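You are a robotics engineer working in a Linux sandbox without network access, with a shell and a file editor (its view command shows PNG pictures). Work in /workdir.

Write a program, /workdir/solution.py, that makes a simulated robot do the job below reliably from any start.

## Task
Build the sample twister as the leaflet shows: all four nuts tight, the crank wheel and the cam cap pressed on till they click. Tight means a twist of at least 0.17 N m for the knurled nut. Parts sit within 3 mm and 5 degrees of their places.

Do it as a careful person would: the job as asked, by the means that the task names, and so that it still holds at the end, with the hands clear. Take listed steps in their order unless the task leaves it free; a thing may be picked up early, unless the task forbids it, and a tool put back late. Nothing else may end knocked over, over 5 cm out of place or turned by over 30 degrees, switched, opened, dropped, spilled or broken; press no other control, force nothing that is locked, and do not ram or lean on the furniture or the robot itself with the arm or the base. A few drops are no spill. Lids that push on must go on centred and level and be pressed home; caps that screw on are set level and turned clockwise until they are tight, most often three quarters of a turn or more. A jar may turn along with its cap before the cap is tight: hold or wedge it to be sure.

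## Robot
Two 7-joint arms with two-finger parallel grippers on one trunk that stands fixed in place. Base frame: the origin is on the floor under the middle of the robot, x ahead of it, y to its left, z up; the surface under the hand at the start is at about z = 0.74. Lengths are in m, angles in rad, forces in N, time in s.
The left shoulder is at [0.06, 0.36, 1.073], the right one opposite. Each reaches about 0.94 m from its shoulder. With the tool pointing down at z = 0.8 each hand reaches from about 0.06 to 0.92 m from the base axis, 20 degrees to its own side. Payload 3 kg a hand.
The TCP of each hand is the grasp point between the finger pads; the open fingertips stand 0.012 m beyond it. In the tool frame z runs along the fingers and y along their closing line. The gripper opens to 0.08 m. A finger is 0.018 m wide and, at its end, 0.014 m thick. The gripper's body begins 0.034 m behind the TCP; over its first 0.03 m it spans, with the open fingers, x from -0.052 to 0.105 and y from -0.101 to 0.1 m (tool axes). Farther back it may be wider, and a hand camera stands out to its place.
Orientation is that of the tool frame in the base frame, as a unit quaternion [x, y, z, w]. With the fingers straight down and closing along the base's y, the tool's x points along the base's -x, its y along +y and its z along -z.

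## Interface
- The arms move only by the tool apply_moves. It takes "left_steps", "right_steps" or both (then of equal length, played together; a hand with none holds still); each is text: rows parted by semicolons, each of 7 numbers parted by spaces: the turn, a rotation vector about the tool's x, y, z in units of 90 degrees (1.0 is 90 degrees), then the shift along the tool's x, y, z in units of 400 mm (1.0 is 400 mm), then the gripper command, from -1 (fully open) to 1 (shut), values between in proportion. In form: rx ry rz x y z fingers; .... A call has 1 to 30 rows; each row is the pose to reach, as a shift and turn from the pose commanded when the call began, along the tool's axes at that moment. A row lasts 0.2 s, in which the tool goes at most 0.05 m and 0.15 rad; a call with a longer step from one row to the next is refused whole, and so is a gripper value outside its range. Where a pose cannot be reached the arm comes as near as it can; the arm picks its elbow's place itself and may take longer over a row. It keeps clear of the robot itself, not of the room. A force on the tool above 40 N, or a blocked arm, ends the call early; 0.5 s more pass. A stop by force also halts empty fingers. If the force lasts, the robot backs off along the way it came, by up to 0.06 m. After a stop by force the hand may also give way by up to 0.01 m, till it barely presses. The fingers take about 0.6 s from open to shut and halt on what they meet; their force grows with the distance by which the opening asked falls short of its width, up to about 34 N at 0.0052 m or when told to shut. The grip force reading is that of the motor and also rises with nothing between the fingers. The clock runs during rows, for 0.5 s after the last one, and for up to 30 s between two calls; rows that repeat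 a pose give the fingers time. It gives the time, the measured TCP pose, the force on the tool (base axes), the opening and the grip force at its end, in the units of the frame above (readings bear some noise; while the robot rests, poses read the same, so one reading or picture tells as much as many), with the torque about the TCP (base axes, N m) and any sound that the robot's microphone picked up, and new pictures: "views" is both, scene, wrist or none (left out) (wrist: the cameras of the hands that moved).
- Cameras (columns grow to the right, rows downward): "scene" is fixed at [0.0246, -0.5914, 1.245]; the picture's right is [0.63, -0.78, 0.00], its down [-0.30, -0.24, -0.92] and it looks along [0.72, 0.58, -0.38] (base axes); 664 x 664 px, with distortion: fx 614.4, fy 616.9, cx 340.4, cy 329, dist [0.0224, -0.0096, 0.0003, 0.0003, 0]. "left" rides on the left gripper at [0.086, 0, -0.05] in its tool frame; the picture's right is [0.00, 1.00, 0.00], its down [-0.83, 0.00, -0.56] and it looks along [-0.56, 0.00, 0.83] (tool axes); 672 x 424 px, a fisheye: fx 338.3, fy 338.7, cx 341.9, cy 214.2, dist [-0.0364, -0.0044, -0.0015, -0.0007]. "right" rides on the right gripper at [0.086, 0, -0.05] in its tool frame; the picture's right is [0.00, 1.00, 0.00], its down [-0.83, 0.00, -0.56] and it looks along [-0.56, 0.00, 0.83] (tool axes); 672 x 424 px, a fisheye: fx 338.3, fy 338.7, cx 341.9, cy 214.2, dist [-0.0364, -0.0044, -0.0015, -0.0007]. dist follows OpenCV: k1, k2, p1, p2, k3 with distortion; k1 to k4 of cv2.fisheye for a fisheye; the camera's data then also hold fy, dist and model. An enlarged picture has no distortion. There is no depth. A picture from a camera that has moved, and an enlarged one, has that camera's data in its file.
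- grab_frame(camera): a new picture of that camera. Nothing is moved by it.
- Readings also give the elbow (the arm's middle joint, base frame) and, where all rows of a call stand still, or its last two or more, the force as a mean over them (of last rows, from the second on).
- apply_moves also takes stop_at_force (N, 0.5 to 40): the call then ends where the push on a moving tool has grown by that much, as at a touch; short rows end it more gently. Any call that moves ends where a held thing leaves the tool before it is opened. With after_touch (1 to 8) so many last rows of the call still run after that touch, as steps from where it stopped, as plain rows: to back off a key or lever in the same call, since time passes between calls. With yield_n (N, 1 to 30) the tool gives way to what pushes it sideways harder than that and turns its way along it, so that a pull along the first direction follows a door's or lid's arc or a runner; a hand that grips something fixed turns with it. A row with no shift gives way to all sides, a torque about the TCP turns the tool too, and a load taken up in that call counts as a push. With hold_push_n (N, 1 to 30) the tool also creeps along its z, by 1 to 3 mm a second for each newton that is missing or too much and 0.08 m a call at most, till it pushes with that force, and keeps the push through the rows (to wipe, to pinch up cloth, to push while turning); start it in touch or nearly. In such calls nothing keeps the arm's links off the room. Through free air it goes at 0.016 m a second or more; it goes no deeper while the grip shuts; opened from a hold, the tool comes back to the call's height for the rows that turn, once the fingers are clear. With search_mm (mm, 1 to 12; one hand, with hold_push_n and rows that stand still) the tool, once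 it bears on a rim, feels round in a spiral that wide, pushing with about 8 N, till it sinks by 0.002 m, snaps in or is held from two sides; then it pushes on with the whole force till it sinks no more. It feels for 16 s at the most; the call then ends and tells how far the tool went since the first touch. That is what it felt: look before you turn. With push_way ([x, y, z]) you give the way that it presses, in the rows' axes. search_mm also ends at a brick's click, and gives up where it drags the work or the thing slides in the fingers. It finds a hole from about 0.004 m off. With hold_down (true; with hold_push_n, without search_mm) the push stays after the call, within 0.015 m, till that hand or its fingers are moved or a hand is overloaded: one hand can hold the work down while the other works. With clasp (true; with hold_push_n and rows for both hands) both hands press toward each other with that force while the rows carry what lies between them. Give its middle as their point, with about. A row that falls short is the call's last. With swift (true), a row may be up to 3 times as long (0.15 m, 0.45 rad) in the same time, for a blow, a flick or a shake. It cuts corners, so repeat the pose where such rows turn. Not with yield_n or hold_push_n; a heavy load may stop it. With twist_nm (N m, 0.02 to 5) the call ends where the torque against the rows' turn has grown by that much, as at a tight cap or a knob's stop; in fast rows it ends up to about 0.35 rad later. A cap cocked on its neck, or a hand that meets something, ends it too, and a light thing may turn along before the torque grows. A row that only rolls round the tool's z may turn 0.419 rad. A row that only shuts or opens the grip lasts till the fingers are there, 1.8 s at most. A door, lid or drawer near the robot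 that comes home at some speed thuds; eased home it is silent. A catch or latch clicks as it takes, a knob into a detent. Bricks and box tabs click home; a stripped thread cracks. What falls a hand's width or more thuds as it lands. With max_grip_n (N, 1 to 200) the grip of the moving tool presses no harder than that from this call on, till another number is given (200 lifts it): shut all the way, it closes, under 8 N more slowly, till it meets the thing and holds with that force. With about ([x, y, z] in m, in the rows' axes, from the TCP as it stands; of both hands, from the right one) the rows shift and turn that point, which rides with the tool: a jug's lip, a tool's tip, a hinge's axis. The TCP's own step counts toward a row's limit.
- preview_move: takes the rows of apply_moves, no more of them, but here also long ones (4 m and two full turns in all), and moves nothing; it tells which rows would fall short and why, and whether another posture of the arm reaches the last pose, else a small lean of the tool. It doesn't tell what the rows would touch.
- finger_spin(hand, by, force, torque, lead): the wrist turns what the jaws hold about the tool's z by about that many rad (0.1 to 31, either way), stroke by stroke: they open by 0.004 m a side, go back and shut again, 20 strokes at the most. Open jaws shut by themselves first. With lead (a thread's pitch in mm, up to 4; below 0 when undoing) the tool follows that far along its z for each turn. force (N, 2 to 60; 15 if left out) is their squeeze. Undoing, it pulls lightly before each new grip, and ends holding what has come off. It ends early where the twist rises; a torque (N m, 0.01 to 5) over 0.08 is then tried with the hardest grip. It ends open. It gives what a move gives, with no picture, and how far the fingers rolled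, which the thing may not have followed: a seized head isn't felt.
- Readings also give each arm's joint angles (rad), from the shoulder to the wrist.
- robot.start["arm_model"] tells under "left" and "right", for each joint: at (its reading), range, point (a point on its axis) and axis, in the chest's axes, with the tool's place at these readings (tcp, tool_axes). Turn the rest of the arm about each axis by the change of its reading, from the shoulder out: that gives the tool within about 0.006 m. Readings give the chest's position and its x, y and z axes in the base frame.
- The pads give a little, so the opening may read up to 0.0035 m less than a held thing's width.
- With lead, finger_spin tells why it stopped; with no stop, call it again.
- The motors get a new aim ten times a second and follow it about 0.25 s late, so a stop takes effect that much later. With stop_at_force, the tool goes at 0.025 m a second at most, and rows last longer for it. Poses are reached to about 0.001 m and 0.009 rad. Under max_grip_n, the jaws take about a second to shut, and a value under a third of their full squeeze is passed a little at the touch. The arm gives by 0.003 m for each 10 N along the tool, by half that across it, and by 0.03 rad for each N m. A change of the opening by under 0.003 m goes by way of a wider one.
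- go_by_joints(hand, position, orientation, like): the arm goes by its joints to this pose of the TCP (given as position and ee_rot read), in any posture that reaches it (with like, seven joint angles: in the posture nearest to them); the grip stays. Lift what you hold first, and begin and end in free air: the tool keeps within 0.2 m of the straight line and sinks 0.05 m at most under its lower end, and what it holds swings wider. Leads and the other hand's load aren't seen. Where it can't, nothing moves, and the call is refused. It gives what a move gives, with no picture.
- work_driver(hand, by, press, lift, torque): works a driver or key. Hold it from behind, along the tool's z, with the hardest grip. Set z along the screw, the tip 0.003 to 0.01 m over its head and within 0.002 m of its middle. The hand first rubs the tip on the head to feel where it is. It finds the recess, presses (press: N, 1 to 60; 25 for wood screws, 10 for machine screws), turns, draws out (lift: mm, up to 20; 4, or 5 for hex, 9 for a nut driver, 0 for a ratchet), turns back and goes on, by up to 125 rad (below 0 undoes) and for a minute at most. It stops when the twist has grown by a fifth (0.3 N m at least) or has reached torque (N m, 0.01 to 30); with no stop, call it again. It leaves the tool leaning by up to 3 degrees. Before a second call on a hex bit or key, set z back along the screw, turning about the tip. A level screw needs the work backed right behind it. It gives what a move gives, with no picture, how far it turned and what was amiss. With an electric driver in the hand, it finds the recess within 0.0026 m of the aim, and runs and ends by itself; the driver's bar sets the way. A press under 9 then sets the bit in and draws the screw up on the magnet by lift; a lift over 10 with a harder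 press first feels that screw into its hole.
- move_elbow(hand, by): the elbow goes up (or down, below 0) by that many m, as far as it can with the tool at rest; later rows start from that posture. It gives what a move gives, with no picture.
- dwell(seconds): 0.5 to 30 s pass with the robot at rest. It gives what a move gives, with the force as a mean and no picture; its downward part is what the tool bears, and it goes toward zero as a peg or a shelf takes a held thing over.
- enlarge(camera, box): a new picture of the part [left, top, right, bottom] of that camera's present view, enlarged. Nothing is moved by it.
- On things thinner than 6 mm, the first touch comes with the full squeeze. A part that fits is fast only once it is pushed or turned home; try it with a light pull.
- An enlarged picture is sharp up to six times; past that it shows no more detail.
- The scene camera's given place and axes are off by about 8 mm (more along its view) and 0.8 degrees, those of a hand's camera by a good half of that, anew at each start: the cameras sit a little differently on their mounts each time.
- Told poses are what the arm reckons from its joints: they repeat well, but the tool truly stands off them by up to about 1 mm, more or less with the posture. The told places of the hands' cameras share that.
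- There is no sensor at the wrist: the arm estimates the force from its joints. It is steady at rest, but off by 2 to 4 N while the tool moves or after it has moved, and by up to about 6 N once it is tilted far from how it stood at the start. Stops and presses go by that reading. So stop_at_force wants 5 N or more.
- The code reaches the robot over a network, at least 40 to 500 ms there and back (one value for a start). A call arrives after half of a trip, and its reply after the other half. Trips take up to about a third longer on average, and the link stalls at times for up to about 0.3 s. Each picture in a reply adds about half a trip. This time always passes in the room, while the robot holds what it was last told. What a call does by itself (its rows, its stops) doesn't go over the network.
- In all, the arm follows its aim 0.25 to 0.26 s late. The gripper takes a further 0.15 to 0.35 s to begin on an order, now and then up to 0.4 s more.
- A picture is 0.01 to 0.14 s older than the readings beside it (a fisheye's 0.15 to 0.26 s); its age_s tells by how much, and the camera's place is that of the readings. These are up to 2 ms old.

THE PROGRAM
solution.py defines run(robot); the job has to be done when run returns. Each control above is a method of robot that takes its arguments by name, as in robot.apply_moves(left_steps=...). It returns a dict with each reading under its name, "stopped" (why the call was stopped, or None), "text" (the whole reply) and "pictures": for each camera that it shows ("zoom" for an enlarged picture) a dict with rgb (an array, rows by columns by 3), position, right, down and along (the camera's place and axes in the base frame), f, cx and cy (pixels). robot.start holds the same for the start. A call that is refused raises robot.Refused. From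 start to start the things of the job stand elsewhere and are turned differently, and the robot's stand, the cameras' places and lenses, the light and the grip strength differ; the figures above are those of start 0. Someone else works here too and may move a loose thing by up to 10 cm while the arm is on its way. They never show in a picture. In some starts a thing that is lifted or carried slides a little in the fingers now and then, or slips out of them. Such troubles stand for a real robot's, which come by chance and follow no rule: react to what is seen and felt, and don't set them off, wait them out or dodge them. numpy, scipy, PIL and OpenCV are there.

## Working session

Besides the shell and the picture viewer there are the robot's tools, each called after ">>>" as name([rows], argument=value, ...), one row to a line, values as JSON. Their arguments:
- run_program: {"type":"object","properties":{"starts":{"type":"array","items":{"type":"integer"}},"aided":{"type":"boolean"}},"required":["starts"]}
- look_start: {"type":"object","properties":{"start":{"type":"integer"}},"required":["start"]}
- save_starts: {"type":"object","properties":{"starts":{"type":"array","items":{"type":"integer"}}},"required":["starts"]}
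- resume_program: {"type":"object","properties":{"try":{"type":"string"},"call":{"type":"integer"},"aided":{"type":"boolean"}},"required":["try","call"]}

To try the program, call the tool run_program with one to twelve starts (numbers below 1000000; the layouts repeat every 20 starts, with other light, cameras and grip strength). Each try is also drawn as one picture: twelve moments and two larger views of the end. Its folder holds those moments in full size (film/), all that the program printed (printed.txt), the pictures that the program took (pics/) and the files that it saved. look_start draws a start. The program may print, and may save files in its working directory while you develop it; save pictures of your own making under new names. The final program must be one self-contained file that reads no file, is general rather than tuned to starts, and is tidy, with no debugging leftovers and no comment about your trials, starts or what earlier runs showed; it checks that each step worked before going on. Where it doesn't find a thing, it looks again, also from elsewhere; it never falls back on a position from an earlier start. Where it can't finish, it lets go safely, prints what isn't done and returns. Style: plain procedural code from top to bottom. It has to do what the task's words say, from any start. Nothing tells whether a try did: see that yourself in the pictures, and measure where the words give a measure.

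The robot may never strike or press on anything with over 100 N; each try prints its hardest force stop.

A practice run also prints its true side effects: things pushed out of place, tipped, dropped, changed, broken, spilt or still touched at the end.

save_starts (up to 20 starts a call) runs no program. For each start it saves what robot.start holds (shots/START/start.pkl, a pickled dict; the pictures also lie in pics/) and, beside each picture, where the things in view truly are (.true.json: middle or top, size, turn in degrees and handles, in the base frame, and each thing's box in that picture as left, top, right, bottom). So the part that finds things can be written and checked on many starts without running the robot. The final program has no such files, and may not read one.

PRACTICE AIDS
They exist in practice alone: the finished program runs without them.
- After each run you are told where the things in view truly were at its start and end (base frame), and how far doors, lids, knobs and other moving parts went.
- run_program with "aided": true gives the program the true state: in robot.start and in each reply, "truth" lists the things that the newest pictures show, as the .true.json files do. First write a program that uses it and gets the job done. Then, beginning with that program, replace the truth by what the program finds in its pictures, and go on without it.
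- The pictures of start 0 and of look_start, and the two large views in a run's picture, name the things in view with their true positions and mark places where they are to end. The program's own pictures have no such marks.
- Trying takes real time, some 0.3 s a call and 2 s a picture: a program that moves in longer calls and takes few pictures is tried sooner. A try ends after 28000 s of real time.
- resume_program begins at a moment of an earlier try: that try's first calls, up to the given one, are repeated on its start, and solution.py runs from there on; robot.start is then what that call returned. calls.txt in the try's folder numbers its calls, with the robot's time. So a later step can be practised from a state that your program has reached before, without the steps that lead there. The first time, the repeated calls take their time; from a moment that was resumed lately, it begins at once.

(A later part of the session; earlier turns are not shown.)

```bash
cd /workdir; cat src/c_*.py
```

```text
# ---------------------------------------------------------------- pictures

CAMERA = pose((86, 0, -50), np.c_[Y, (-0.8275, 0, -0.5615), (-0.5615, 0, 0.8275)])   # in the tool frame


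def project(lens, points):
    """Pixels of points that are given in the camera's frame."""
    if lens.get("model") == "fisheye":
        off_axis = np.hypot(points[..., 0], points[..., 1]) + 1e-9
        angle = np.arctan2(off_axis, points[..., 2])
        scale = angle * np.polyval([*lens["dist"][::-1], 1], angle ** 2) / off_axis
    else:
        scale = 1 / np.maximum(points[..., 2], 1e-3)
    return np.stack([lens["cx"] + lens["f"] * scale * points[..., 0],
                     lens["cy"] + lens.get("fy", lens["f"]) * scale * points[..., 1]], -1)


def take_picture(hand, centre=None, radius=None):
    """The whole view of a hand's camera, or an enlargement of the ball round centre."""
    if centre is None:
        picture = state["robot"].grab_frame(camera=hand)["pictures"][hand]
    else:
        lens = state["lens"][hand]
        point = carry_points(inv(tool(hand) @ CAMERA @ state["mount"][hand]), centre)
        size = np.array(lens["rgb"].shape[1::-1])
        half = np.clip(lens["f"] * radius / norm(point), 56, size[1] / 2)
        middle = np.clip(project(lens, point), half, size - half)
        corners = [int(v) for v in (*(middle - half), *(middle + half))]
        picture = state["robot"].enlarge(camera=hand, box=corners)["pictures"]["zoom"]
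    axes = Rotation.from_matrix(np.c_[picture["right"], picture["down"], picture["along"]]).as_matrix()
    return dict(picture, hand=hand, told=pose(np.array(picture["position"]) * 1000, axes),
                tool=tool(hand), opening=opening(hand), shift=np.zeros(3), cache={})


def camera_pose(picture):
    return pose(picture["shift"]) @ picture["told"] @ state["mount"][picture["hand"]]


def pixels_of(picture, points):
    return project(picture, carry_points(inv(camera_pose(picture)), points))


def sample(image, pixels):
    """Image values at pixels of shape (rows, columns, 2); zero outside of the image."""
    return cv2.remap(image, pixels.astype(np.float32), None, cv2.INTER_LINEAR)


def tints(picture):
    logs = np.log(cv2.GaussianBlur(picture["rgb"].astype(np.float32), (0, 0), 1.2) + 6)
    return np.dstack([logs[..., 0] - logs[..., 1], logs[..., 2] - logs[..., 1], logs[..., 1]])


def shadow(picture, shape, T, grow):
    """The pixels that the solids of a shape cover."""
    covered = np.zeros(picture["rgb"].shape[:2], np.uint8)
    for solid in solids(shape):
        pixels = np.clip(pixels_of(picture, carry_points(T, corners([solid], grow))), -2e4, 2e4)
        cv2.fillConvexPoly(covered, cv2.convexHull(pixels.astype(np.int32)), 1)
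    return covered > 0


def colour_mask(picture, colour, others=()):
    """Where a picture shows a colour, apart from the hand and from things that are known."""
    if "colours" not in picture["cache"]:
        red, blue, light = cv2.split(tints(picture) - state["white"][picture["hand"]])
        nearest = np.argmin([np.hypot(red - r, blue - b) for r, b in TINTS.values()], 0)
        masks = {name: nearest == i for i, name in enumerate(TINTS)}
        masks["dark"] = (masks["grey"] | (light < -0.9)) & (light < -0.25)
        free = ~shadow(picture, hand_shape(picture["opening"]), picture["tool"], 1)
        free[[0, -1]] = free[:, [0, -1]] = False
        picture["cache"]["colours"] = {name: mask & free for name, mask in masks.items()}
    mask = picture["cache"]["colours"][colour].astype(np.float32)
    for other in others:
        body_is_background = LOOKS[other["kind"]][0] == "blue" and colour != "blue"
        mask[shadow(picture, SHAPES[other["kind"]][body_is_background:], other["pose"], 1.2)] = 0
    return mask


def disc(radius):
    return cv2.getStructuringElement(cv2.MORPH_ELLIPSE, (2 * max(1, round(radius)) + 1,) * 2)


def coil_gap(kind, scale):
    """Half the width, in pixels, of the gaps that are filled to make the spring look solid."""
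    return round(2.2 * scale) if kind == "spring" else 0


def gradients(picture, blur, gap):
    """Slopes of the three colours along x and y, scaled so that 100 just stands out of the grain."""
    if (blur, gap) not in picture["cache"]:
        if gap:
            balanced = (tints(picture) - state["white"][picture["hand"]])[..., :2]
            unlike = np.maximum(norm(balanced - TINTS["grey"], axis=2), 0.05).astype(np.float32)
            image = np.dstack([100 * cv2.morphologyEx(unlike, cv2.MORPH_OPEN, disc(gap))] * 3)
        else:
            image = np.sqrt(picture["rgb"].astype(np.float32) + 4) * 16
        image = cv2.GaussianBlur(image, (0, 0), blur)
        gx, gy = (cv2.Sobel(image, cv2.CV_32F, *order) * blur / 8 for order in ((1, 0), (0, 1)))
        grain = max(1.2, 2.5 * np.median(np.sqrt((gx ** 2 + gy ** 2).sum(2))))
        picture["cache"][blur, gap] = [np.clip(100 * g / grain, -3e4, 3e4).astype(np.int16) for g in (gx, gy)]
    return picture["cache"][blur, gap]


# ---------------------------------------------------------------- fitting shapes to edges
# A thing is a dict with its kind, its pose, and its slack: how far a fit may shift and turn it
# along the axes of the base frame or, while it is held, of the tool. It is astray while its pose
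# is only a hint at where to look for it.

ON_BENCH = np.array([6, 6, 0.2, 0.1, 0.1, 6])
FREE = np.array([4, 4, 4, 4, 4, 4.0])


def new_thing(kind, T, slack=ON_BENCH):
    return {"kind": kind, "pose": T, "slack": slack, "fitted": False, "astray": False}


def visible_edges(thing, picture, others, spacing):
    """Edge points of a thing that the picture can show, with the edges' directions."""
    eye = camera_pose(picture)[:3, 3]
    own_eye = carry_points(inv(thing["pose"]), eye)
    points, ways = outline(SHAPES[thing["kind"]], own_eye, spacing)
    pixels = pixels_of(picture, carry_points(thing["pose"], points))
    inside = ((pixels > 6) & (pixels < np.array(picture["rgb"].shape[1::-1]) - 7)).all(1)
    points, ways = points[inside], ways[inside]
    shown = ~hidden(SHAPES[thing["kind"]], points, own_eye)
    screens = [(SHAPES[o["kind"]], o["pose"], -0.3) for o in others if o is not thing]
    for shape, T, skin in screens + [(hand_shape(picture["opening"]), picture["tool"], -1.0)]:
        shown &= ~hidden(shape, carry_points(inv(T) @ thing["pose"], points), carry_points(inv(T), eye), skin)
    return points[shown], ways[shown]


def match_edges(thing, picture, others, reach):
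    """Looks across each edge point, reach mm to either side, for the three clearest edges."""
    to_camera = inv(camera_pose(picture)) @ thing["pose"]
    points, ways = visible_edges(thing, picture, others, 1.5 if reach < 2 else 2.5)
    if len(points) < 5:
        return None
    seen = carry_points(to_camera, points)
    normals = np.cross(seen, ways @ to_camera[:3, :3].T)
    normals /= norm(normals, axis=1)[:, None] + 1e-9
    pixels = project(picture, seen)
    per_mm = (project(picture, seen + 0.1 * normals) - pixels) / 0.1
    scale = np.median(norm(per_mm, axis=1))
    reach = max(reach, 2.5 / scale)
    offsets = np.linspace(-reach, reach, 2 * int(np.clip(reach * scale, 5, 20)) + 1)
    across = (per_mm / (norm(per_mm, axis=1)[:, None] + 1e-9))[:, None, :]
    spots = pixels[:, None] + offsets[:, None] * per_mm[:, None]
    gap = coil_gap(thing["kind"], scale)
    blur = max(1.2 if reach * scale < 16 else 2.5, 0.3 * gap)
    gx, gy = (sample(g, spots) / 100 for g in gradients(picture, blur, gap))
    slope = norm(gx * across[..., :1] + gy * across[..., 1:], axis=2)
    slant = norm(gy * across[..., :1] - gx * across[..., 1:], axis=2)
    before, here, after = slope[:, :-2], slope[:, 1:-1], slope[:, 2:]
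    clear = (here >= after) & (here > before) & (here > 1) & (here > 1.7 * slant[:, 1:-1])
    between = 0.5 * (before - after) / np.minimum(before - 2 * here + after, -1e-6)
    found = offsets[1:-1] + np.clip(between, -0.5, 0.5) * (offsets[1] - offsets[0])
    strength = np.where(clear, np.sqrt(here), 0)
    best = np.argsort(-strength * np.exp(-(found / reach) ** 2), 1)[:, :3]
    own_normals = normals @ to_camera[:3, :3]
    return {"found": np.take_along_axis(found, best, 1), "strength": np.take_along_axis(strength, best, 1),
            "reach": reach, "scale": scale, "thing": thing, "picture": picture,
            "by_thing": np.c_[own_normals, np.radians(np.cross(points, own_normals))],
            "by_mount": -np.c_[normals, np.radians(np.cross(seen, normals))],
            "by_shift": -normals @ camera_pose(picture)[:3, :3].T}


def edge_support(matches):
    """The share of a thing's edges that lie where they should, in the least supported direction."""
    if not matches:
        return 0.0
    hits = np.concatenate([((abs(m["found"]) < max(0.55, 1.2 / m["scale"])) & (m["strength"] > 0)).any(1)
                           for m in matches])
    if "held" in matches[0]["thing"]:
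        return float(hits.sum() / (len(hits) + 2))
    weights = np.vstack([m["by_thing"][:, :2] for m in matches]) ** 2
    return float(min((hits @ weights / (weights.sum(0) + 2)).min(), hits.mean()))


def fit(things, pictures, others=(), reaches=(4, 2.5, 1.2, 0.7), wobble=0.0, calibrate=False):
    """Moves the things till their edges meet those in the pictures, and notes each one's support.

    Each picture may have been taken wobble mm from its told place. With calibrate the camera's
    seat on the hand is fitted too."""
    hand = pictures[0]["hand"]
    everything = list(things) + list(others)
    guesses = [inv(thing["pose"]) for thing in things]
    slack = np.concatenate([t["slack"] for t in things]
                           + [[wobble] * 3 * len(pictures), np.array([6, 6, 10, 0.6, 0.6, 0.6]) * calibrate])
    axes = block_diag(*[t.get("held", t["pose"])[:3, :3] for t in things for _ in range(2)],
                      np.eye(3 * len(pictures) + 6))
    stiffness = axes.T @ np.diag(1 / (slack + 1e-4) ** 2) @ axes
    for reach in reaches:
        rows, matches = [], []
        for i, thing in enumerate(things):
            for j, picture in enumerate(pictures):
                match = match_edges(thing, picture, everything, reach)
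                if match:
                    row = np.zeros((len(match["found"]), len(slack)))
                    row[:, 6 * i:6 * i + 6] = match["by_thing"]
                    row[:, 6 * len(things) + 3 * j:][:, :3] = match["by_shift"]
                    row[:, -6:] = match["by_mount"]
                    rows.append(row)
                    matches.append(match)
        if not matches:
            break
        J = np.vstack(rows)
        found, strength = (np.vstack([m[key] for m in matches]) for key in ("found", "strength"))
        spread = np.concatenate([np.full((len(m["found"]), 1), m["reach"]) for m in matches])
        moved = np.concatenate([to_vector(g @ t["pose"]) for g, t in zip(guesses, things)]
                               + [p["shift"] for p in pictures] + [to_vector(state["mount"][hand])])
        moved[-6:] *= calibrate
        change = np.zeros(len(slack))
        for share in (1, 0.7, 0.5, 0.4, 0.3, 0.3, 0.25, 0.25):
            near = 1 / (1 + ((found - (J @ change)[:, None]) / (share * spread)) ** 2) ** 2
            weights = 4 * near * near * strength / ((near * strength).sum(1, keepdims=True) + 1e-9)
            change = np.linalg.solve((J.T * weights.sum(1)) @ J + stiffness,
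                                     J.T @ (weights * found).sum(1) - stiffness @ moved)
        for i, thing in enumerate(things):
            thing["pose"] = thing["pose"] @ from_vector(change[6 * i:6 * i + 6])
        for j, picture in enumerate(pictures):
            picture["shift"] = picture["shift"] + change[6 * len(things) + 3 * j:][:3]
        if calibrate:
            state["mount"][hand] = state["mount"][hand] @ from_vector(change[-6:])
    for thing in things:
        matches = [match_edges(thing, picture, everything, 1.2) for picture in pictures]
        thing["support"] = edge_support([m for m in matches if m])


def colour_support(thing, picture, others=()):
    """The share of a thing's probe points that show its colour and that no other thing covers."""
    colour, probes, _ = LOOKS[thing["kind"]]
    probes, eye = carry_points(thing["pose"], probes), camera_pose(picture)[:3, 3]
    shown = sample(colour_mask(picture, colour), pixels_of(picture, probes)[None])[0]
    for other in others:
        to_other = inv(other["pose"])
        shown *= ~hidden(SHAPES[other["kind"]], carry_points(to_other, probes), carry_points(to_other, eye), -1)
    return float(shown.mean())


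# ---------------------------------------------------------------- finding parts in a picture

def edge_maps(picture, kind, scale, reach=1.2):
    """For eight directions: how clear an edge across it is within reach mm of each pixel, up to 255."""
    name = "edges", kind == "spring", reach
    if name not in picture["cache"]:
        gap = coil_gap(kind, scale)
        gx, gy = (g / np.float32(100) for g in gradients(picture, max(1.2, 0.3 * gap), gap))
        total = np.sqrt((gx ** 2 + gy ** 2).sum(2)) + 1e-6
        maps = []
        for angle in np.arange(8) * np.pi / 8:
            slope = norm(gx * np.float32(np.cos(angle)) + gy * np.float32(np.sin(angle)), axis=2)
            clear = (85 * np.clip(slope - 0.7, 0, 3) * (slope / total) ** 8).astype(np.uint8)
            maps.append(cv2.GaussianBlur(cv2.dilate(clear, disc(reach * scale)), (0, 0), 0.45 * reach * scale))
        picture["cache"][name] = np.array(maps)
    return picture["cache"][name]


def edge_direction(run):
    return np.round(np.arctan2(run[..., 0], -run[..., 1]) / (np.pi / 8)).astype(int) % 8


def cells_of(picture, pixels):
    """The rows and columns of a picture that are nearest to the pixels."""
    cells = np.clip(np.round(pixels), 0, np.array(picture["rgb"].shape[1::-1]) - 1).astype(int)
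    return cells[..., 1], cells[..., 0]


def edge_scores(kind, T, shifts, picture):
    """How well the edges of a part at pose T fit the picture after each of the shifts."""
    to_camera = inv(camera_pose(picture))
    centre = pose(shifts.mean(0)) @ T
    eye = carry_points(inv(centre), camera_pose(picture)[:3, 3])
    points, ways = outline(SHAPES[kind], eye, 10 if kind == "bed" else 4)
    shown = ~hidden(SHAPES[kind], points, eye)
    points, ways = points[shown], ways[shown]
    seen = carry_points(to_camera @ centre, points)
    run = project(picture, carry_points(to_camera @ centre, points + ways)) - project(picture, seen)
    maps = edge_maps(picture, kind, picture["f"] / norm(eye))
    pixels = project(picture, seen + ((shifts - shifts.mean(0)) @ to_camera[:3, :3].T)[:, None])
    return maps[(edge_direction(run), *cells_of(picture, pixels))].mean(1) / 255


def upright(kind):
    return pose((0, 0, AXIS_HEIGHT.get(kind, 0)))


def guess_poses(kind, picture, centre, radius, count):
    """The likeliest poses of a part that stands upright on the bench."""
    colour, probes, period = LOOKS[kind]
    lie = upright(kind)
    mask = colour_mask(picture, colour)
    steps = np.arange(-radius, radius + 1, 2.5)
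    grid = np.stack(np.meshgrid(centre[0] + steps, centre[1] + steps), -1).reshape(-1, 2)
    grid = np.c_[grid, bench_height(grid)]
    probes = carry_points(lie, probes)
    span = norm(probes[:, :2], axis=1).max()
    guesses = []
    for yaw in np.arange(0, max(period, 1), min(12, 190 / span)):
        turned = pose(turn=rot("z", yaw))
        spots, misses = grid, np.zeros(len(grid))
        for probe in carry_points(turned, probes):
            misses += 1 - mask[cells_of(picture, pixels_of(picture, spots + probe))]
            keep = misses <= 0.3 * len(probes)
            spots, misses = spots[keep], misses[keep]
        tiles = (spots[:, :2] // 70) @ (1, 1000)
        for tile in np.unique(tiles):
            shifts = spots[tiles == tile]
            scores = edge_scores(kind, turned @ lie, shifts, picture) - 0.3 * misses[tiles == tile] / len(probes)
            for _ in range(3):
                best = scores.argmax()
                guesses.append((scores[best], pose(shifts[best]) @ turned @ lie))
                scores[norm(shifts - shifts[best], axis=1) < 12] = -1
    chosen = []
    for score, T in sorted(guesses, key=lambda guess: -guess[0]):
        if score > 0.15 and len(chosen) < count and not any(same_place(kind, T, c, 10, 25) for c in chosen):
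            chosen.append(T)
    return chosen


def pose_error(kind, T, goal):
    """How far and by what angle a part is off a goal, apart from turns that do not change it."""
    change = inv(goal) @ T
    if kind in ROUND:
        cos = change[ROUND[kind], ROUND[kind]]
        cos = abs(cos) if kind == "spring" else cos
    else:
        change = max((change @ twin for twin in twins(kind)), key=np.trace)
        cos = np.trace(change) / 2 - 1
    return norm(change[:3, 3]), np.degrees(np.arccos(np.clip(cos, -1, 1)))


def same_place(kind, T, goal, distance, angle):
    off, turned = pose_error(kind, T, goal)
    return off < distance and turned < angle


def bench_height(points):
    """Height of the table or board under each point."""
    points = np.atleast_2d(points)[:, :2]
    heights = np.full(len(points), TABLE)
    for board in state["boards"]:
        local = carry_points(inv(board["pose"]), np.c_[points, np.zeros(len(points))])
        heights[(abs(local[:, :2]) < board["half"]).all(1)] = TABLE + BOARD
    return heights
```

```bash
cd /workdir; cat src/d_*.py src/e_*.py
```

```text
# ---------------------------------------------------------------- looking over the bench

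CLEAR = TABLE + 140      # with the TCP this high, an empty hand clears all that is on the bench


def wrist_turn(hand, T):
    """A pose's yaw, counted from the middle of the range that the wrist can turn through."""
    return wrap(hand_yaw(T) + 65 * SIDE[hand])


def route(hand, here, goal, clear=CLEAR):
    """The way up, across above everything on the bench, and down to goal."""
    if norm(goal[:2, 3] - here[:2, 3]) < 15 and norm(to_vector(inv(here) @ goal)[3:]) < 8:
        return [goal]
    turn = wrist_turn(hand, goal) - wrist_turn(hand, here)
    up, over = (raised(T, max(0, clear - T[2, 3])) for T in (here, goal))
    return [up, hand_pose((up + over)[:3, 3] / 2, hand_yaw(here) + turn / 2), over, goal]


def travel(hand, goal, rest=0, clear=CLEAR):
    return move(hand, *route(hand, tool(hand), goal, clear), rest=rest)


def rest_pose(hand):
    return hand_pose((560, 330 * SIDE[hand], TABLE + 320))


def take_turn(hand):
    """Sends the other hand out of the way."""
    other = HANDS[hand == "left"]
    if norm(tool(other)[:3, 3] - rest_pose(other)[:3, 3]) > 20:
        travel(other, rest_pose(other))


def view_pose(centre, distance, yaw=0, lean=0):
    """The tool pose from which the camera has centre in the middle of its view, as far as the wall allows."""
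    turn = hand_pose((0, 0, 0), yaw, lean)
    return pose(np.minimum(centre - carry_points(turn @ CAMERA, (0, 0, distance)), (np.inf, 485, np.inf))) @ turn


def look_from(hand, T, centre=None, radius=None):
    take_turn(hand)
    travel(hand, T, rest=3)
    return take_picture(hand, centre, radius)


def bench_map(picture, image, height):
    """An image laid flat on a level plane, 2 mm a cell, and the places of its cells."""
    cells = np.stack(np.meshgrid(np.arange(500, 960, 2.0), np.arange(-560, 600, 2.0), [height]), -1)[:, :, 0]
    return sample(image, pixels_of(picture, cells)), cells


def balance_white(picture):
    """The green bench top is the largest and least red thing in view, so it sets the colour cast."""
    flat, _ = bench_map(picture, tints(picture), TABLE)
    flat = flat[flat[..., 2] > 3.5]
    green = np.median(flat[flat[:, 0] < np.percentile(flat[:, 0], 45)], 0)
    state["white"][picture["hand"]] = green - np.float32((*TINTS["green"], 0))


def find_boards(overviews):
    """Each hand's overview shows the wooden board on its side."""
    state["boards"] = []
    for hand, picture in overviews.items():
        wood, cells = bench_map(picture, colour_mask(picture, "wood"), TABLE + BOARD)
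        wood = (wood > 0.5) & (cells[..., 1] * SIDE[hand] > 0)
        wood = cv2.morphologyEx(wood.astype(np.uint8), cv2.MORPH_OPEN, np.ones((3, 3), np.uint8))
        count, labels, stats, _ = cv2.connectedComponentsWithStats(wood)
        if count > 1:
            largest = 1 + stats[1:, cv2.CC_STAT_AREA].argmax()
            middle, size, yaw = cv2.minAreaRect(cells[labels == largest][:, :2].astype(np.float32))
            state["boards"].append({"hand": hand, "pose": pose((*middle, TABLE + BOARD), rot("z", yaw)),
                                    "half": np.array(size) / 2 + 1})


def survey_bench(x):
    overviews = {hand: look_from(hand, hand_pose((x, 220 * SIDE[hand], TABLE + 330))) for hand in HANDS}
    for picture in overviews.values():
        balance_white(picture)
    find_boards(overviews)
    return len(state["boards"]) == 2


def start_up(robot):
    state.clear()
    state.update(robot=robot, readings=dict(robot.start), heard="", things=[], boards=[], white={},
                 mount={hand: np.eye(4) for hand in HANDS}, fingers={hand: 80.0 for hand in HANDS},
                 gripped={hand: 0 for hand in HANDS},
                 lens={hand: robot.start["pictures"][hand] for hand in HANDS})


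# ---------------------------------------------------------------- finding and following the parts

PARTS = {"right": ["block", "block", "shaft", "cover", "cover", "nut", "nut", "nut", "nut", "wheel"],
         "left": ["slide", "lever", "jaw", "cap", "spring"]}
ENOUGH = {"shaft": 0.3, "spring": 0.22, "jaw": 0.38}      # edge support that counts as seen, where it is not 0.45


def seen_well(thing):
    return thing["support"] > ENOUGH.get(thing["kind"], 0.45)


def detect(kind, picture, centre, radius, others, slack=ON_BENCH):
    """Upright parts of a kind that the picture shows round centre, the best seen first."""
    found = []
    for T in guess_poses(kind, picture, centre, radius, 8):
        thing = new_thing(kind, T, slack)
        fit([thing], [picture], others)
        colour = colour_support(thing, picture, others)
        if seen_well(thing) and colour > 0.55:
            found.append((thing["support"] + 0.5 * colour, thing))
    chosen = []
    for _, thing in sorted(found, key=lambda entry: -entry[0]):
        if not any(overlap(thing, other) for other in chosen + list(others)):
            chosen.append(thing)
    return chosen


def inner_points(thing):
    """Points well inside of the solids of a thing, in the base frame."""
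    return carry_points(thing["pose"], [a + share * (b - a) for _, a, b, _ in solids(SHAPES[thing["kind"]])
                                        for share in (0.25, 0.5, 0.75)])


def inside(shape, points, margin=0.0):
    """Which points lie in the solids of a shape, grown by margin."""
    within = np.zeros(len(points), bool)
    for form, a, b, radius in shape:
        if form in BOXES:
            within |= ((points > a - margin) & (points < b + margin)).all(1)
        elif form in RODS:
            height = norm(b - a)
            along = (points - a) @ (b - a) / height
            within |= (abs(along - height / 2) < height / 2 + margin) & (
                norm(points - a - along[:, None] * (b - a) / height, axis=1) < radius + margin)
    return within


def overlap(one, other):
    return any(inside(SHAPES[a["kind"]], carry_points(inv(a["pose"]), inner_points(b))).mean() > 0.2
               for a, b in ((one, other), (other, one)))


def others_than(*things):
    return [other for other in state["things"] if not other["astray"] and not any(other is t for t in things)]


def loose_parts():
    return [thing for thing in others_than(state["bed"]) if not thing["fitted"]]


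def survey_board(board, yaw):
    """Finds the parts on a board, and from five views of them the camera's seat on the hand."""
    hand, centre = board["hand"], board["pose"][:3, 3] + 10 * Z
    views = [(290, yaw, -10), (270, 60 * SIDE[hand], 0), (270, -60 * SIDE[hand], 0)]
    pictures = [look_from(hand, view_pose(centre, *view), centre, 180) for view in views]
    parts = []
    for kind in dict.fromkeys(PARTS[hand]):
        if kind not in AXIS_HEIGHT:
            found = detect(kind, pictures[0], centre, 160, parts, ON_BENCH + (0, 0, 8, 0, 0, 0))
            parts += found[:PARTS[hand].count(kind)]
    for part in parts:
        eye, place = camera_pose(pictures[0])[:3, 3], part["pose"][:3, 3]
        place = eye + (place - eye) * (TABLE + BOARD - eye[2]) / (place[2] - eye[2])
        place[2] = bench_height(place)[0]
        part.update(pose=pose(place, rot("z", yaw_of(part["pose"]))), slack=ON_BENCH * (3, 3, 1, 1, 1, 1))
    if len(parts) < 3:
        return False
    fit(parts, pictures, reaches=(12, 10, 8, 6, 4, 2.5, 1.2, 0.7), wobble=0.3, calibrate=True)
    parts = [dict(part, slack=ON_BENCH) for part in parts if seen_well(part)]
    if len(parts) < 3:
        state["mount"][hand] = np.eye(4)
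        return False
    middle = np.mean([part["pose"][:3, 3] for part in parts], 0) * (0, 1, 1) + (min(centre[0], 740), 0, 10)
    near = [look_from(hand, view_pose(middle, 175, turn), middle, 110) for turn in (-90 * SIDE[hand], 0)]
    fit(parts, pictures + near, wobble=0.3, calibrate=True)
    for picture in pictures:
        for kind in dict.fromkeys(PARTS[hand]):
            missing = PARTS[hand].count(kind) - sum(part["kind"] == kind for part in parts)
            if missing:
                parts += detect(kind, picture, centre, 170, parts)[:missing]
    for kind in PARTS[hand]:
        if sum(part["kind"] == kind for part in parts) < PARTS[hand].count(kind):
            parts.append(dict(new_thing(kind, board["pose"]), astray=True))
    state["things"] += parts
    return True


def follow(thing, picture, others, radius, riders=()):
    """Fits a thing to a picture that should show it. False if it is not within radius of its place."""
    trial = dict(thing)
    fit([trial], [picture], [*others, *riders])
    if trial["support"] < 0.6 or norm(trial["pose"][:3, 3] - thing["pose"][:3, 3]) > 3:
        found = detect(thing["kind"], picture, thing["pose"][:3, 3], radius, others)
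        trial = max([trial] + found[:1], key=lambda t: t["support"])
    if seen_well(trial):
        thing.update(pose=trial["pose"], support=trial["support"])
    return seen_well(trial)


@cache
def own_surface(kind):
    return np.vstack([outline(SHAPES[kind], 1e4 * way, 3)[0] for way in (Z, (X + Y) / 2)])


def surface_points(thing):
    return np.vstack([carry_points(thing["pose"], own_surface(thing["kind"])), inner_points(thing)])


def collides(T, width, things, margin=1.0):
    """Whether the hand at pose T, with its fingers open to width, would touch a thing or the bench."""
    shape = gripper_shape(width)
    tips = carry_points(T, corners(shape))
    if (tips[:, 2] < bench_height(tips) + margin).any():
        return True
    near = [thing for thing in things if norm(thing["pose"][:2, 3] - T[:2, 3]) < 320]
    return any(inside(shape, carry_points(inv(T), surface_points(thing)), margin).any()
               or inside(SHAPES[thing["kind"]], carry_points(inv(thing["pose"]), tips), margin).any()
               for thing in near)


# ---------------------------------------------------------------- step 1: the bed

# Where the hands can hold the bed: by the front rail, the abutment, the end rail or a stud.
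BED_HOLDS = ([("left", hand_pose((-66, -44.5, 30), yaw), 30) for yaw in (0, 180)]
             + [("left", hand_pose((-11.5, 0, 36), 0), 46)]
             + [("left", hand_pose((-134, -20, 30 + lean / 10), 90, lean), 30) for lean in (0, 12, 24)]
             + [("right", hand_pose((125, -30, 72), yaw), 30) for yaw in (0, 180)]
             + [("right", hand_pose((125, -30, 72), 90, lean), 30) for lean in (12, 24)])
BED_DRAG = 95.0          # the mean distance of the bed's friction from its middle


def bed_riders():
    return [thing for thing in state["things"] if thing["fitted"]]


def put_bed(T):
    """Notes a new pose of the bed and of all that is fitted to it."""
    change = T @ inv(state["bed"]["pose"])
    for thing in [state["bed"]] + bed_riders():
        thing["pose"] = change @ thing["pose"]


def locate_bed(hand):
    """Measures the bed's pose. Where it is not in its last place, looks for it from all sides."""
    bed = state["bed"]
    for shift, yaw in ((0, 0), (0, 55), (0, -55), (130, 0), (-130, 0), (130, -55), (-130, 55)):
        centre = bed["pose"][:3, 3] + (0, shift, 20)
        view = view_pose(np.minimum(centre, (770, 900, 900)), 290, yaw, -10)
        picture = look_from(hand, view, centre, 190)
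        trial = dict(bed, slack=ON_BENCH)
        if follow(trial, picture, others_than(bed, *bed_riders()), 130, bed_riders()):
            put_bed(trial["pose"])
            return
    raise Stuck("the bed is not to be seen")


def obstacle_points(things):
    """Points on the boards' edges and on the things."""
    side = np.c_[np.linspace(-1, 1, 60), np.ones(60), np.zeros(60)]
    square = np.vstack([side @ rot("z", yaw) for yaw in (0, 90, 180, 270)])
    edges = [carry_points(board["pose"], square * (*board["half"], 0)) for board in state["boards"]]
    return np.vstack(edges + [surface_points(thing)[::3] for thing in things])


def bed_miss(T):
    """How far the bed's ends are from their places. It belongs across the bench between the boards,
    with its tall studs near the front, out of the way of the hand that fetches the blocks."""
    middle = np.mean([b["pose"][1, 3] - SIDE[b["hand"]] * b["half"].min() for b in state["boards"]])
    off = carry_points(T, [(-95, 0, 0), (95, 0, 0)])[:, :2] - [(665, middle + 100), (643, middle - 90)]
    return np.hypot(np.maximum(off[:, 0], -1.5 * off[:, 0]), 0.5 * off[:, 1]).sum()


def plan_drag():
    """The straight pull on one of the bed's holds that takes it nearest to its place, as bed poses."""
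    start, obstacles = state["bed"]["pose"], obstacle_points(others_than(state["bed"]))

    def room(T):
        return (abs(carry_points(inv(T), obstacles)[:, :2]) - (145, 52)).max(1).min()

    best, least, least_room = None, bed_miss(start) - 8, min(8, room(start))
    for hand, hold, width in BED_HOLDS:
        if abs(wrap(hand_yaw(start @ hold) + 30 * SIDE[hand])) > 115:
            continue
        if collides(start @ hold, width, others_than(state["bed"])):
            continue
        homeward = (shoulder(hand) - (start @ hold)[:3, 3]) * (1, 1, 0)
        for heading in range(-42, 43, 6):
            step, path = 6 * rot("z", heading) @ homeward / norm(homeward), [start]
            by_friction = abs(step @ (start @ hold)[:3, 1]) < 3.5
            while (len(path) < (9 if by_friction else 36) and within_reach(hand, path[-1] @ hold)
                   and room(path[-1]) >= least_room):
                if bed_miss(path[-1]) < least - 1:
                    best, least = (hand, hold, width, list(path)), bed_miss(path[-1])
                grip = (path[-1] @ hold)[:3, 3]
                arm = (grip - path[-1][:3, 3]) * (1, 1, 0)
                turn = np.degrees(np.cross(arm, step)[2] / (BED_DRAG ** 2 + arm @ arm))
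                path.append(pose(grip + step, rot("z", turn)) @ pose(-grip) @ path[-1])
    return best


def draw_bed_near():
    """Slides the bed, which is too heavy to lift, to where both hands can work on it."""
    hand = "left"
    for _ in range(12):
        locate_bed(hand)
        plan = plan_drag() if bed_miss(state["bed"]["pose"]) > 28 else None
        if plan is None:
            break
        hand, hold, width, path = plan
        take_turn(hand)
        set_fingers(hand, width)
        travel(hand, raised(path[0] @ hold, 35))
        if not move(hand, path[0] @ hold, step=5, stop_at_force=8) and set_fingers(hand, 0) > 2:
            rise = 2 * (hand == "right")
            if not move(hand, *[raised(T @ hold, rise) for T in path[1:]]):
                ease_off(hand, raised(path[-1] @ hold, rise))
            put_bed(min(path, key=lambda T: norm((T @ hold - tool(hand))[:2, 3])))
        set_fingers(hand, width)
        move(hand, raised(tool(hand), 35))
    if bed_miss(state["bed"]["pose"]) > 90:
        raise Stuck("the bed could not be drawn within reach")
```

```bash
cd /workdir; cat src/f_*.py
```

```text
# ---------------------------------------------------------------- finding a part that lies anyhow

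REGIONS = [(x, y) for x in (660, 850) for y in (-460, -270, -80, 110, 300, 490)]
FROM_FRONT, FROM_BEHIND = (70, 0, -70), (110, 170, 228)      # the right hand's yaws for three views
FLIPS = [rot("x", roll) for roll in (0, 90, 180, 270)] + [rot("y", 180), rot("z", 180)]


def on_bench(points, margin=0):
    """Which points lie over the free bench top, short of the leaflet and the wall."""
    x, y = points[..., 0], points[..., 1]
    return (x > 545 + margin) & (x < np.where(y > 170, 930, 1040) - margin) & (abs(y - 35) < 595 - margin)


def lookalikes(kind, things):
    """The things that may show the colour of a kind of part."""
    showing = {"brass": ("nut", "jaw", "shaft"), "red": ("wheel",), "blue": ("bed", "slide")}
    return [thing for thing in things if thing["kind"] in showing.get(LOOKS[kind][0], SHAPES)]


def stray_spots(kind, pictures, centre, others):
    """The places round centre that show a part's colour from all sides, though nothing known is there."""
    steps = np.arange(-140, 141, 4.0)
    cells = np.stack(np.meshgrid(centre[0] + steps, centre[1] + steps, TABLE + np.arange(5, 110, 4.0)), -1)
    coloured, stray = 0, 0
    for picture in pictures:
        where, eye = cells_of(picture, pixels_of(picture, cells)), camera_pose(picture)[:3, 3]
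        behind = eye + (cells - eye) * (eye[2] - TABLE) / (eye[2] - cells[..., 2:])
        coloured += colour_mask(picture, LOOKS[kind][0])[where]
        stray += colour_mask(picture, LOOKS[kind][0], lookalikes(kind, others))[where] * on_bench(behind)
    over_bed = (abs(carry_points(inv(state["bed"]["pose"]), cells)[..., :2]) < (170, 70)).all(-1)
    votes = stray * (coloured / 3) ** 6 * (coloured > 1) * (over_bed | (cells[..., 2] < TABLE + 55))
    spots = []
    for _ in range(3):
        density = gaussian_filter(votes, radius_of(kind) / 10)
        spot = cells[np.unravel_index(density.argmax(), density.shape)]
        for _ in range(4):
            near = norm(cells - spot, axis=-1) < radius_of(kind) + 6
            spot = (votes[near] @ cells[near] + 1e-6 * spot) / (votes[near].sum() + 1e-6)
        if votes[near].sum() > 15:
            spots.append(spot)
        votes[near] = 0
    return spots


@cache
def edge_templates(kind):
    """Lines of sight all round a part, and for each 50 edge points that it shows, with their directions."""
    height = np.linspace(-0.997, 0.997, 300)
    angle = np.arange(300) * np.pi * (3 - np.sqrt(5))
    sights = np.c_[np.sqrt(1 - height ** 2)[:, None] * np.c_[np.cos(angle), np.sin(angle)], height]
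    templates = []
    for eye in middle_of(kind) + 230 * sights:
        points, ways = outline(SHAPES[kind], eye, 1.5)
        shown = np.flatnonzero(~hidden(SHAPES[kind], points, eye))
        templates.append(np.c_[points - middle_of(kind), ways][shown[np.linspace(0, len(shown) - 1, 50).astype(int)]])
    return sights, np.array(templates, np.float32)


def score_maps(kind, picture, spot, reach, others):
    """What an edge point earns at each pixel, by its direction: much on an edge, little on the bench."""
    def distance_from(mask):
        return cv2.distanceTransform((mask == 0).astype(np.uint8), cv2.DIST_L2, 3) / scale

    scale = picture["f"] / norm(camera_pose(picture)[:3, 3] - spot)
    near_colour = distance_from(colour_mask(picture, LOOKS[kind][0], lookalikes(kind, others))) < 3
    bench = colour_mask(picture, "green") + colour_mask(picture, "wood")
    bench += colour_mask(picture, "blue") * (kind != "slide")
    penalty = np.clip(distance_from(bench == 0) - 1, 0, 8) / 8
    edges = edge_maps(picture, kind, scale, reach)
    return np.array([(m * np.where(near_colour, 0.4, 0.15) - 100 * penalty).astype(np.int8) for m in edges])


def pose_scores(kind, turns, places, pictures, maps):
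    """How well a part fits the pictures with its middle at each of the places, turned by turns."""
    sights, templates = edge_templates(kind)
    scores = np.zeros(len(places))
    for picture, earned in zip(pictures, maps):
        camera = camera_pose(picture)
        template = templates[(np.einsum("nij,ni->nj", turns, camera[:3, 3] - places) @ sights.T).argmax(1)]
        to_camera = turns.transpose(0, 2, 1) @ camera[:3, :3]
        seen = template[..., :3] @ to_camera + carry_points(inv(camera), places)[:, None]
        pixels = project(picture, seen)
        run = project(picture, seen + template[..., 3:] @ to_camera) - pixels
        scores += earned[(edge_direction(run), *cells_of(picture, pixels))].mean(1) / 100 / len(pictures)
    lowest = (turns[:, 2] @ (corners(SHAPES[kind]) - middle_of(kind)).T).min(1) + places[:, 2]
    return scores - np.maximum(TABLE - 2 - lowest, 0) / 20


def likely_poses(kind, pictures, spot, others):
    """Poses round a spot that fit the pictures well: random ones, bettered by ever smaller changes."""
    random = np.random.default_rng(0)
    radius = radius_of(kind)
    turns = Rotation.random(4000, random_state=0).as_matrix()
    places = spot + random.normal(size=(len(turns), 3)) * (1 + radius / 12)
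    for reach, count in ((3, 240), (3, 80), (1.2, 50)):
        maps = [score_maps(kind, picture, spot, reach, others) for picture in pictures]
        scores = np.concatenate([pose_scores(kind, turns[i:i + 1000], places[i:i + 1000], pictures, maps)
                                 for i in range(0, len(turns), 1000)])
        kept = np.argsort(-scores)[:count]
        turns, places, scores = turns[kept], places[kept], scores[kept]
        for size in np.geomspace(1.5, 0.3, 60) * reach:
            new_turns = Rotation.from_rotvec(random.normal(size=(count, 3)) * size / radius).as_matrix() @ turns
            new_places = places + random.normal(size=(count, 3)) * size * 0.6
            new_scores = pose_scores(kind, new_turns, new_places, pictures, maps)
            better = new_scores > scores
            turns[better], places[better], scores[better] = new_turns[better], new_places[better], new_scores[better]
        if count > 50:
            turns, places = np.vstack([turns @ flip for flip in FLIPS]), np.vstack([places] * len(FLIPS))
    chosen = []
    for i in np.argsort(-scores):
        T = pose(places[i], turns[i]) @ pose(-middle_of(kind))
        if len(chosen) < 8 and not any(same_place(kind, T, c, 4, 15) for c in chosen):
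            chosen.append(T)
    return chosen


def misfit(thing, picture, others):
    """The share of the stray colour round a thing that is left over, and of the thing that shows bare bench."""
    stray = colour_mask(picture, LOOKS[thing["kind"]][0], lookalikes(thing["kind"], others))
    core, own, around = (shadow(picture, SHAPES[thing["kind"]], thing["pose"], grow) for grow in (-1, 0.7, 6))
    return 1 - stray[own].sum() / (stray[around].sum() + 1) + 2 * colour_mask(picture, "green")[core].sum() / (core.sum() + 1)


def resting(T, kind):
    """A part's pose, shifted so that it rests on the origin."""
    middle = carry_points(T, middle_of(kind))
    return pose((-middle[0], -middle[1], -carry_points(T, corners(SHAPES[kind]))[:, 2].min())) @ T


def lying_flat(kind, T):
    """The nearest pose in which a part lies flat on the bench."""
    axis = T[:3, abs(T[2, :3]).argmax()]
    wanted = Z * np.sign(axis[2])
    if kind in ROUND and abs(T[2, ROUND[kind]]) < 0.5:
        axis = T[:3, ROUND[kind]]
        wanted = axis * (1, 1, 0)
    turn = Rotation.align_vectors([wanted], [axis])[0].as_matrix()
    middle = carry_points(T, middle_of(kind))
    return pose((*middle[:2], bench_height(middle)[0])) @ resting(pose(turn=turn) @ T, kind)


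def measure_lie(kind, pictures, spot, others):
    """The best fit of a part at a spot, whichever way up it lies, with a liking for flat lies; or None."""
    alike = [other for other in others if LOOKS[other["kind"]][0] == LOOKS[kind][0]]
    trials, best = [new_thing(kind, T, FREE) for T in likely_poses(kind, pictures, spot, others)], None
    for _ in range(3):
        for thing in trials:
            fit([thing], pictures, others, reaches=(2.5, 1.2, 0.7), wobble=0.2)
            thing["merit"] = (thing["support"] * (1 if thing["slack"] is FREE else 1.1)
                              - np.mean([misfit(thing, picture, others) for picture in pictures]))
            if not (best and best["merit"] > thing["merit"] or any(overlap(thing, other) for other in alike)):
                best = thing
        flipped = [best["pose"] @ pose(middle_of(kind), flip) @ pose(-middle_of(kind)) for flip in FLIPS if best]
        trials = [new_thing(kind, T, FREE) for T in flipped] + [new_thing(kind, lying_flat(kind, T)) for T in flipped]
    return best


def three_views(spot, distance, radius, yaws):
    hand = "left" if spot[1] > 20 else "right"
    yaws = sorted((-SIDE[hand] * yaw for yaw in yaws), key=lambda yaw: yaw * wrap(yaws[1] - hand_yaw(tool(hand))))
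    return [look_from(hand, view_pose(spot, distance, yaw), spot, radius) for yaw in yaws]


def inspect(part, spot, yaws=FROM_FRONT):
    """Measures a part at a spot from three sides. False if it is not there."""
    kind, others = part["kind"], others_than(part)
    pictures = three_views(spot, 232, radius_of(kind) + 25, yaws)
    found = measure_lie(kind, pictures, spot, others)
    log('inspect', kind, spot, found and (brief(found), round(float(found["merit"]), 2), found["pose"][2, :3]))
    if found is None or found["merit"] < ENOUGH.get(kind, 0.45):
        return False
    part.update(pose=found["pose"], support=found["support"], astray=False)
    return True


def review(pictures, centre):
    """Follows the loose parts round centre, which may have been knocked. Gives those that have gone."""
    near = [thing for thing in loose_parts() if norm((thing["pose"][:3, 3] - centre)[:2]) < 130]
    for thing in near:
        trial = dict(thing, slack=ON_BENCH)
        fit([trial], pictures, others_than(thing), wobble=0.2)
        log('review', brief(thing), brief(trial)) if trial['support'] < 0.55 else 0
        thing.update({"pose": trial["pose"]} if seen_well(trial) else {"astray": True})
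    return [thing for thing in near if thing["astray"]]


def find_part(part):
    """Looks for a part round its last place, and then all over the bench."""
    hint = part["pose"][:3, 3]
    regions = sorted(REGIONS, key=lambda region: norm(region - hint[:2]))
    areas = [(hint, FROM_FRONT), (hint, FROM_BEHIND)] + [(region, FROM_FRONT) for region in regions]
    part["astray"] = True
    for centre, yaws in areas + areas:
        centre = np.array([np.clip(centre[0], 620, 850), centre[1], TABLE + 20])
        pictures = three_views(centre, 290, 175, yaws)
        sought = sorted([part] + review(pictures, centre), key=lambda thing: -radius_of(thing["kind"]))
        for thing in sought + sought[:-1]:
            for spot in stray_spots(thing["kind"], pictures, centre, others_than()) if thing["astray"] else ():
                if inspect(thing, spot, yaws):
                    break
        if not part["astray"]:
            return
    raise Stuck(f"a {part['kind']} is not to be found")


def recover(part):
    """Opens the hand that has lost a part, and finds the part again."""
    for hand in HANDS:
        if state["gripped"][hand]:
            part["pose"] = tool(hand)
        if state["fingers"][hand] == 0:
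            set_fingers(hand, opening(hand) + 10 * (opening(hand) > 2))
    part.pop("held", None)
    find_part(part)
```

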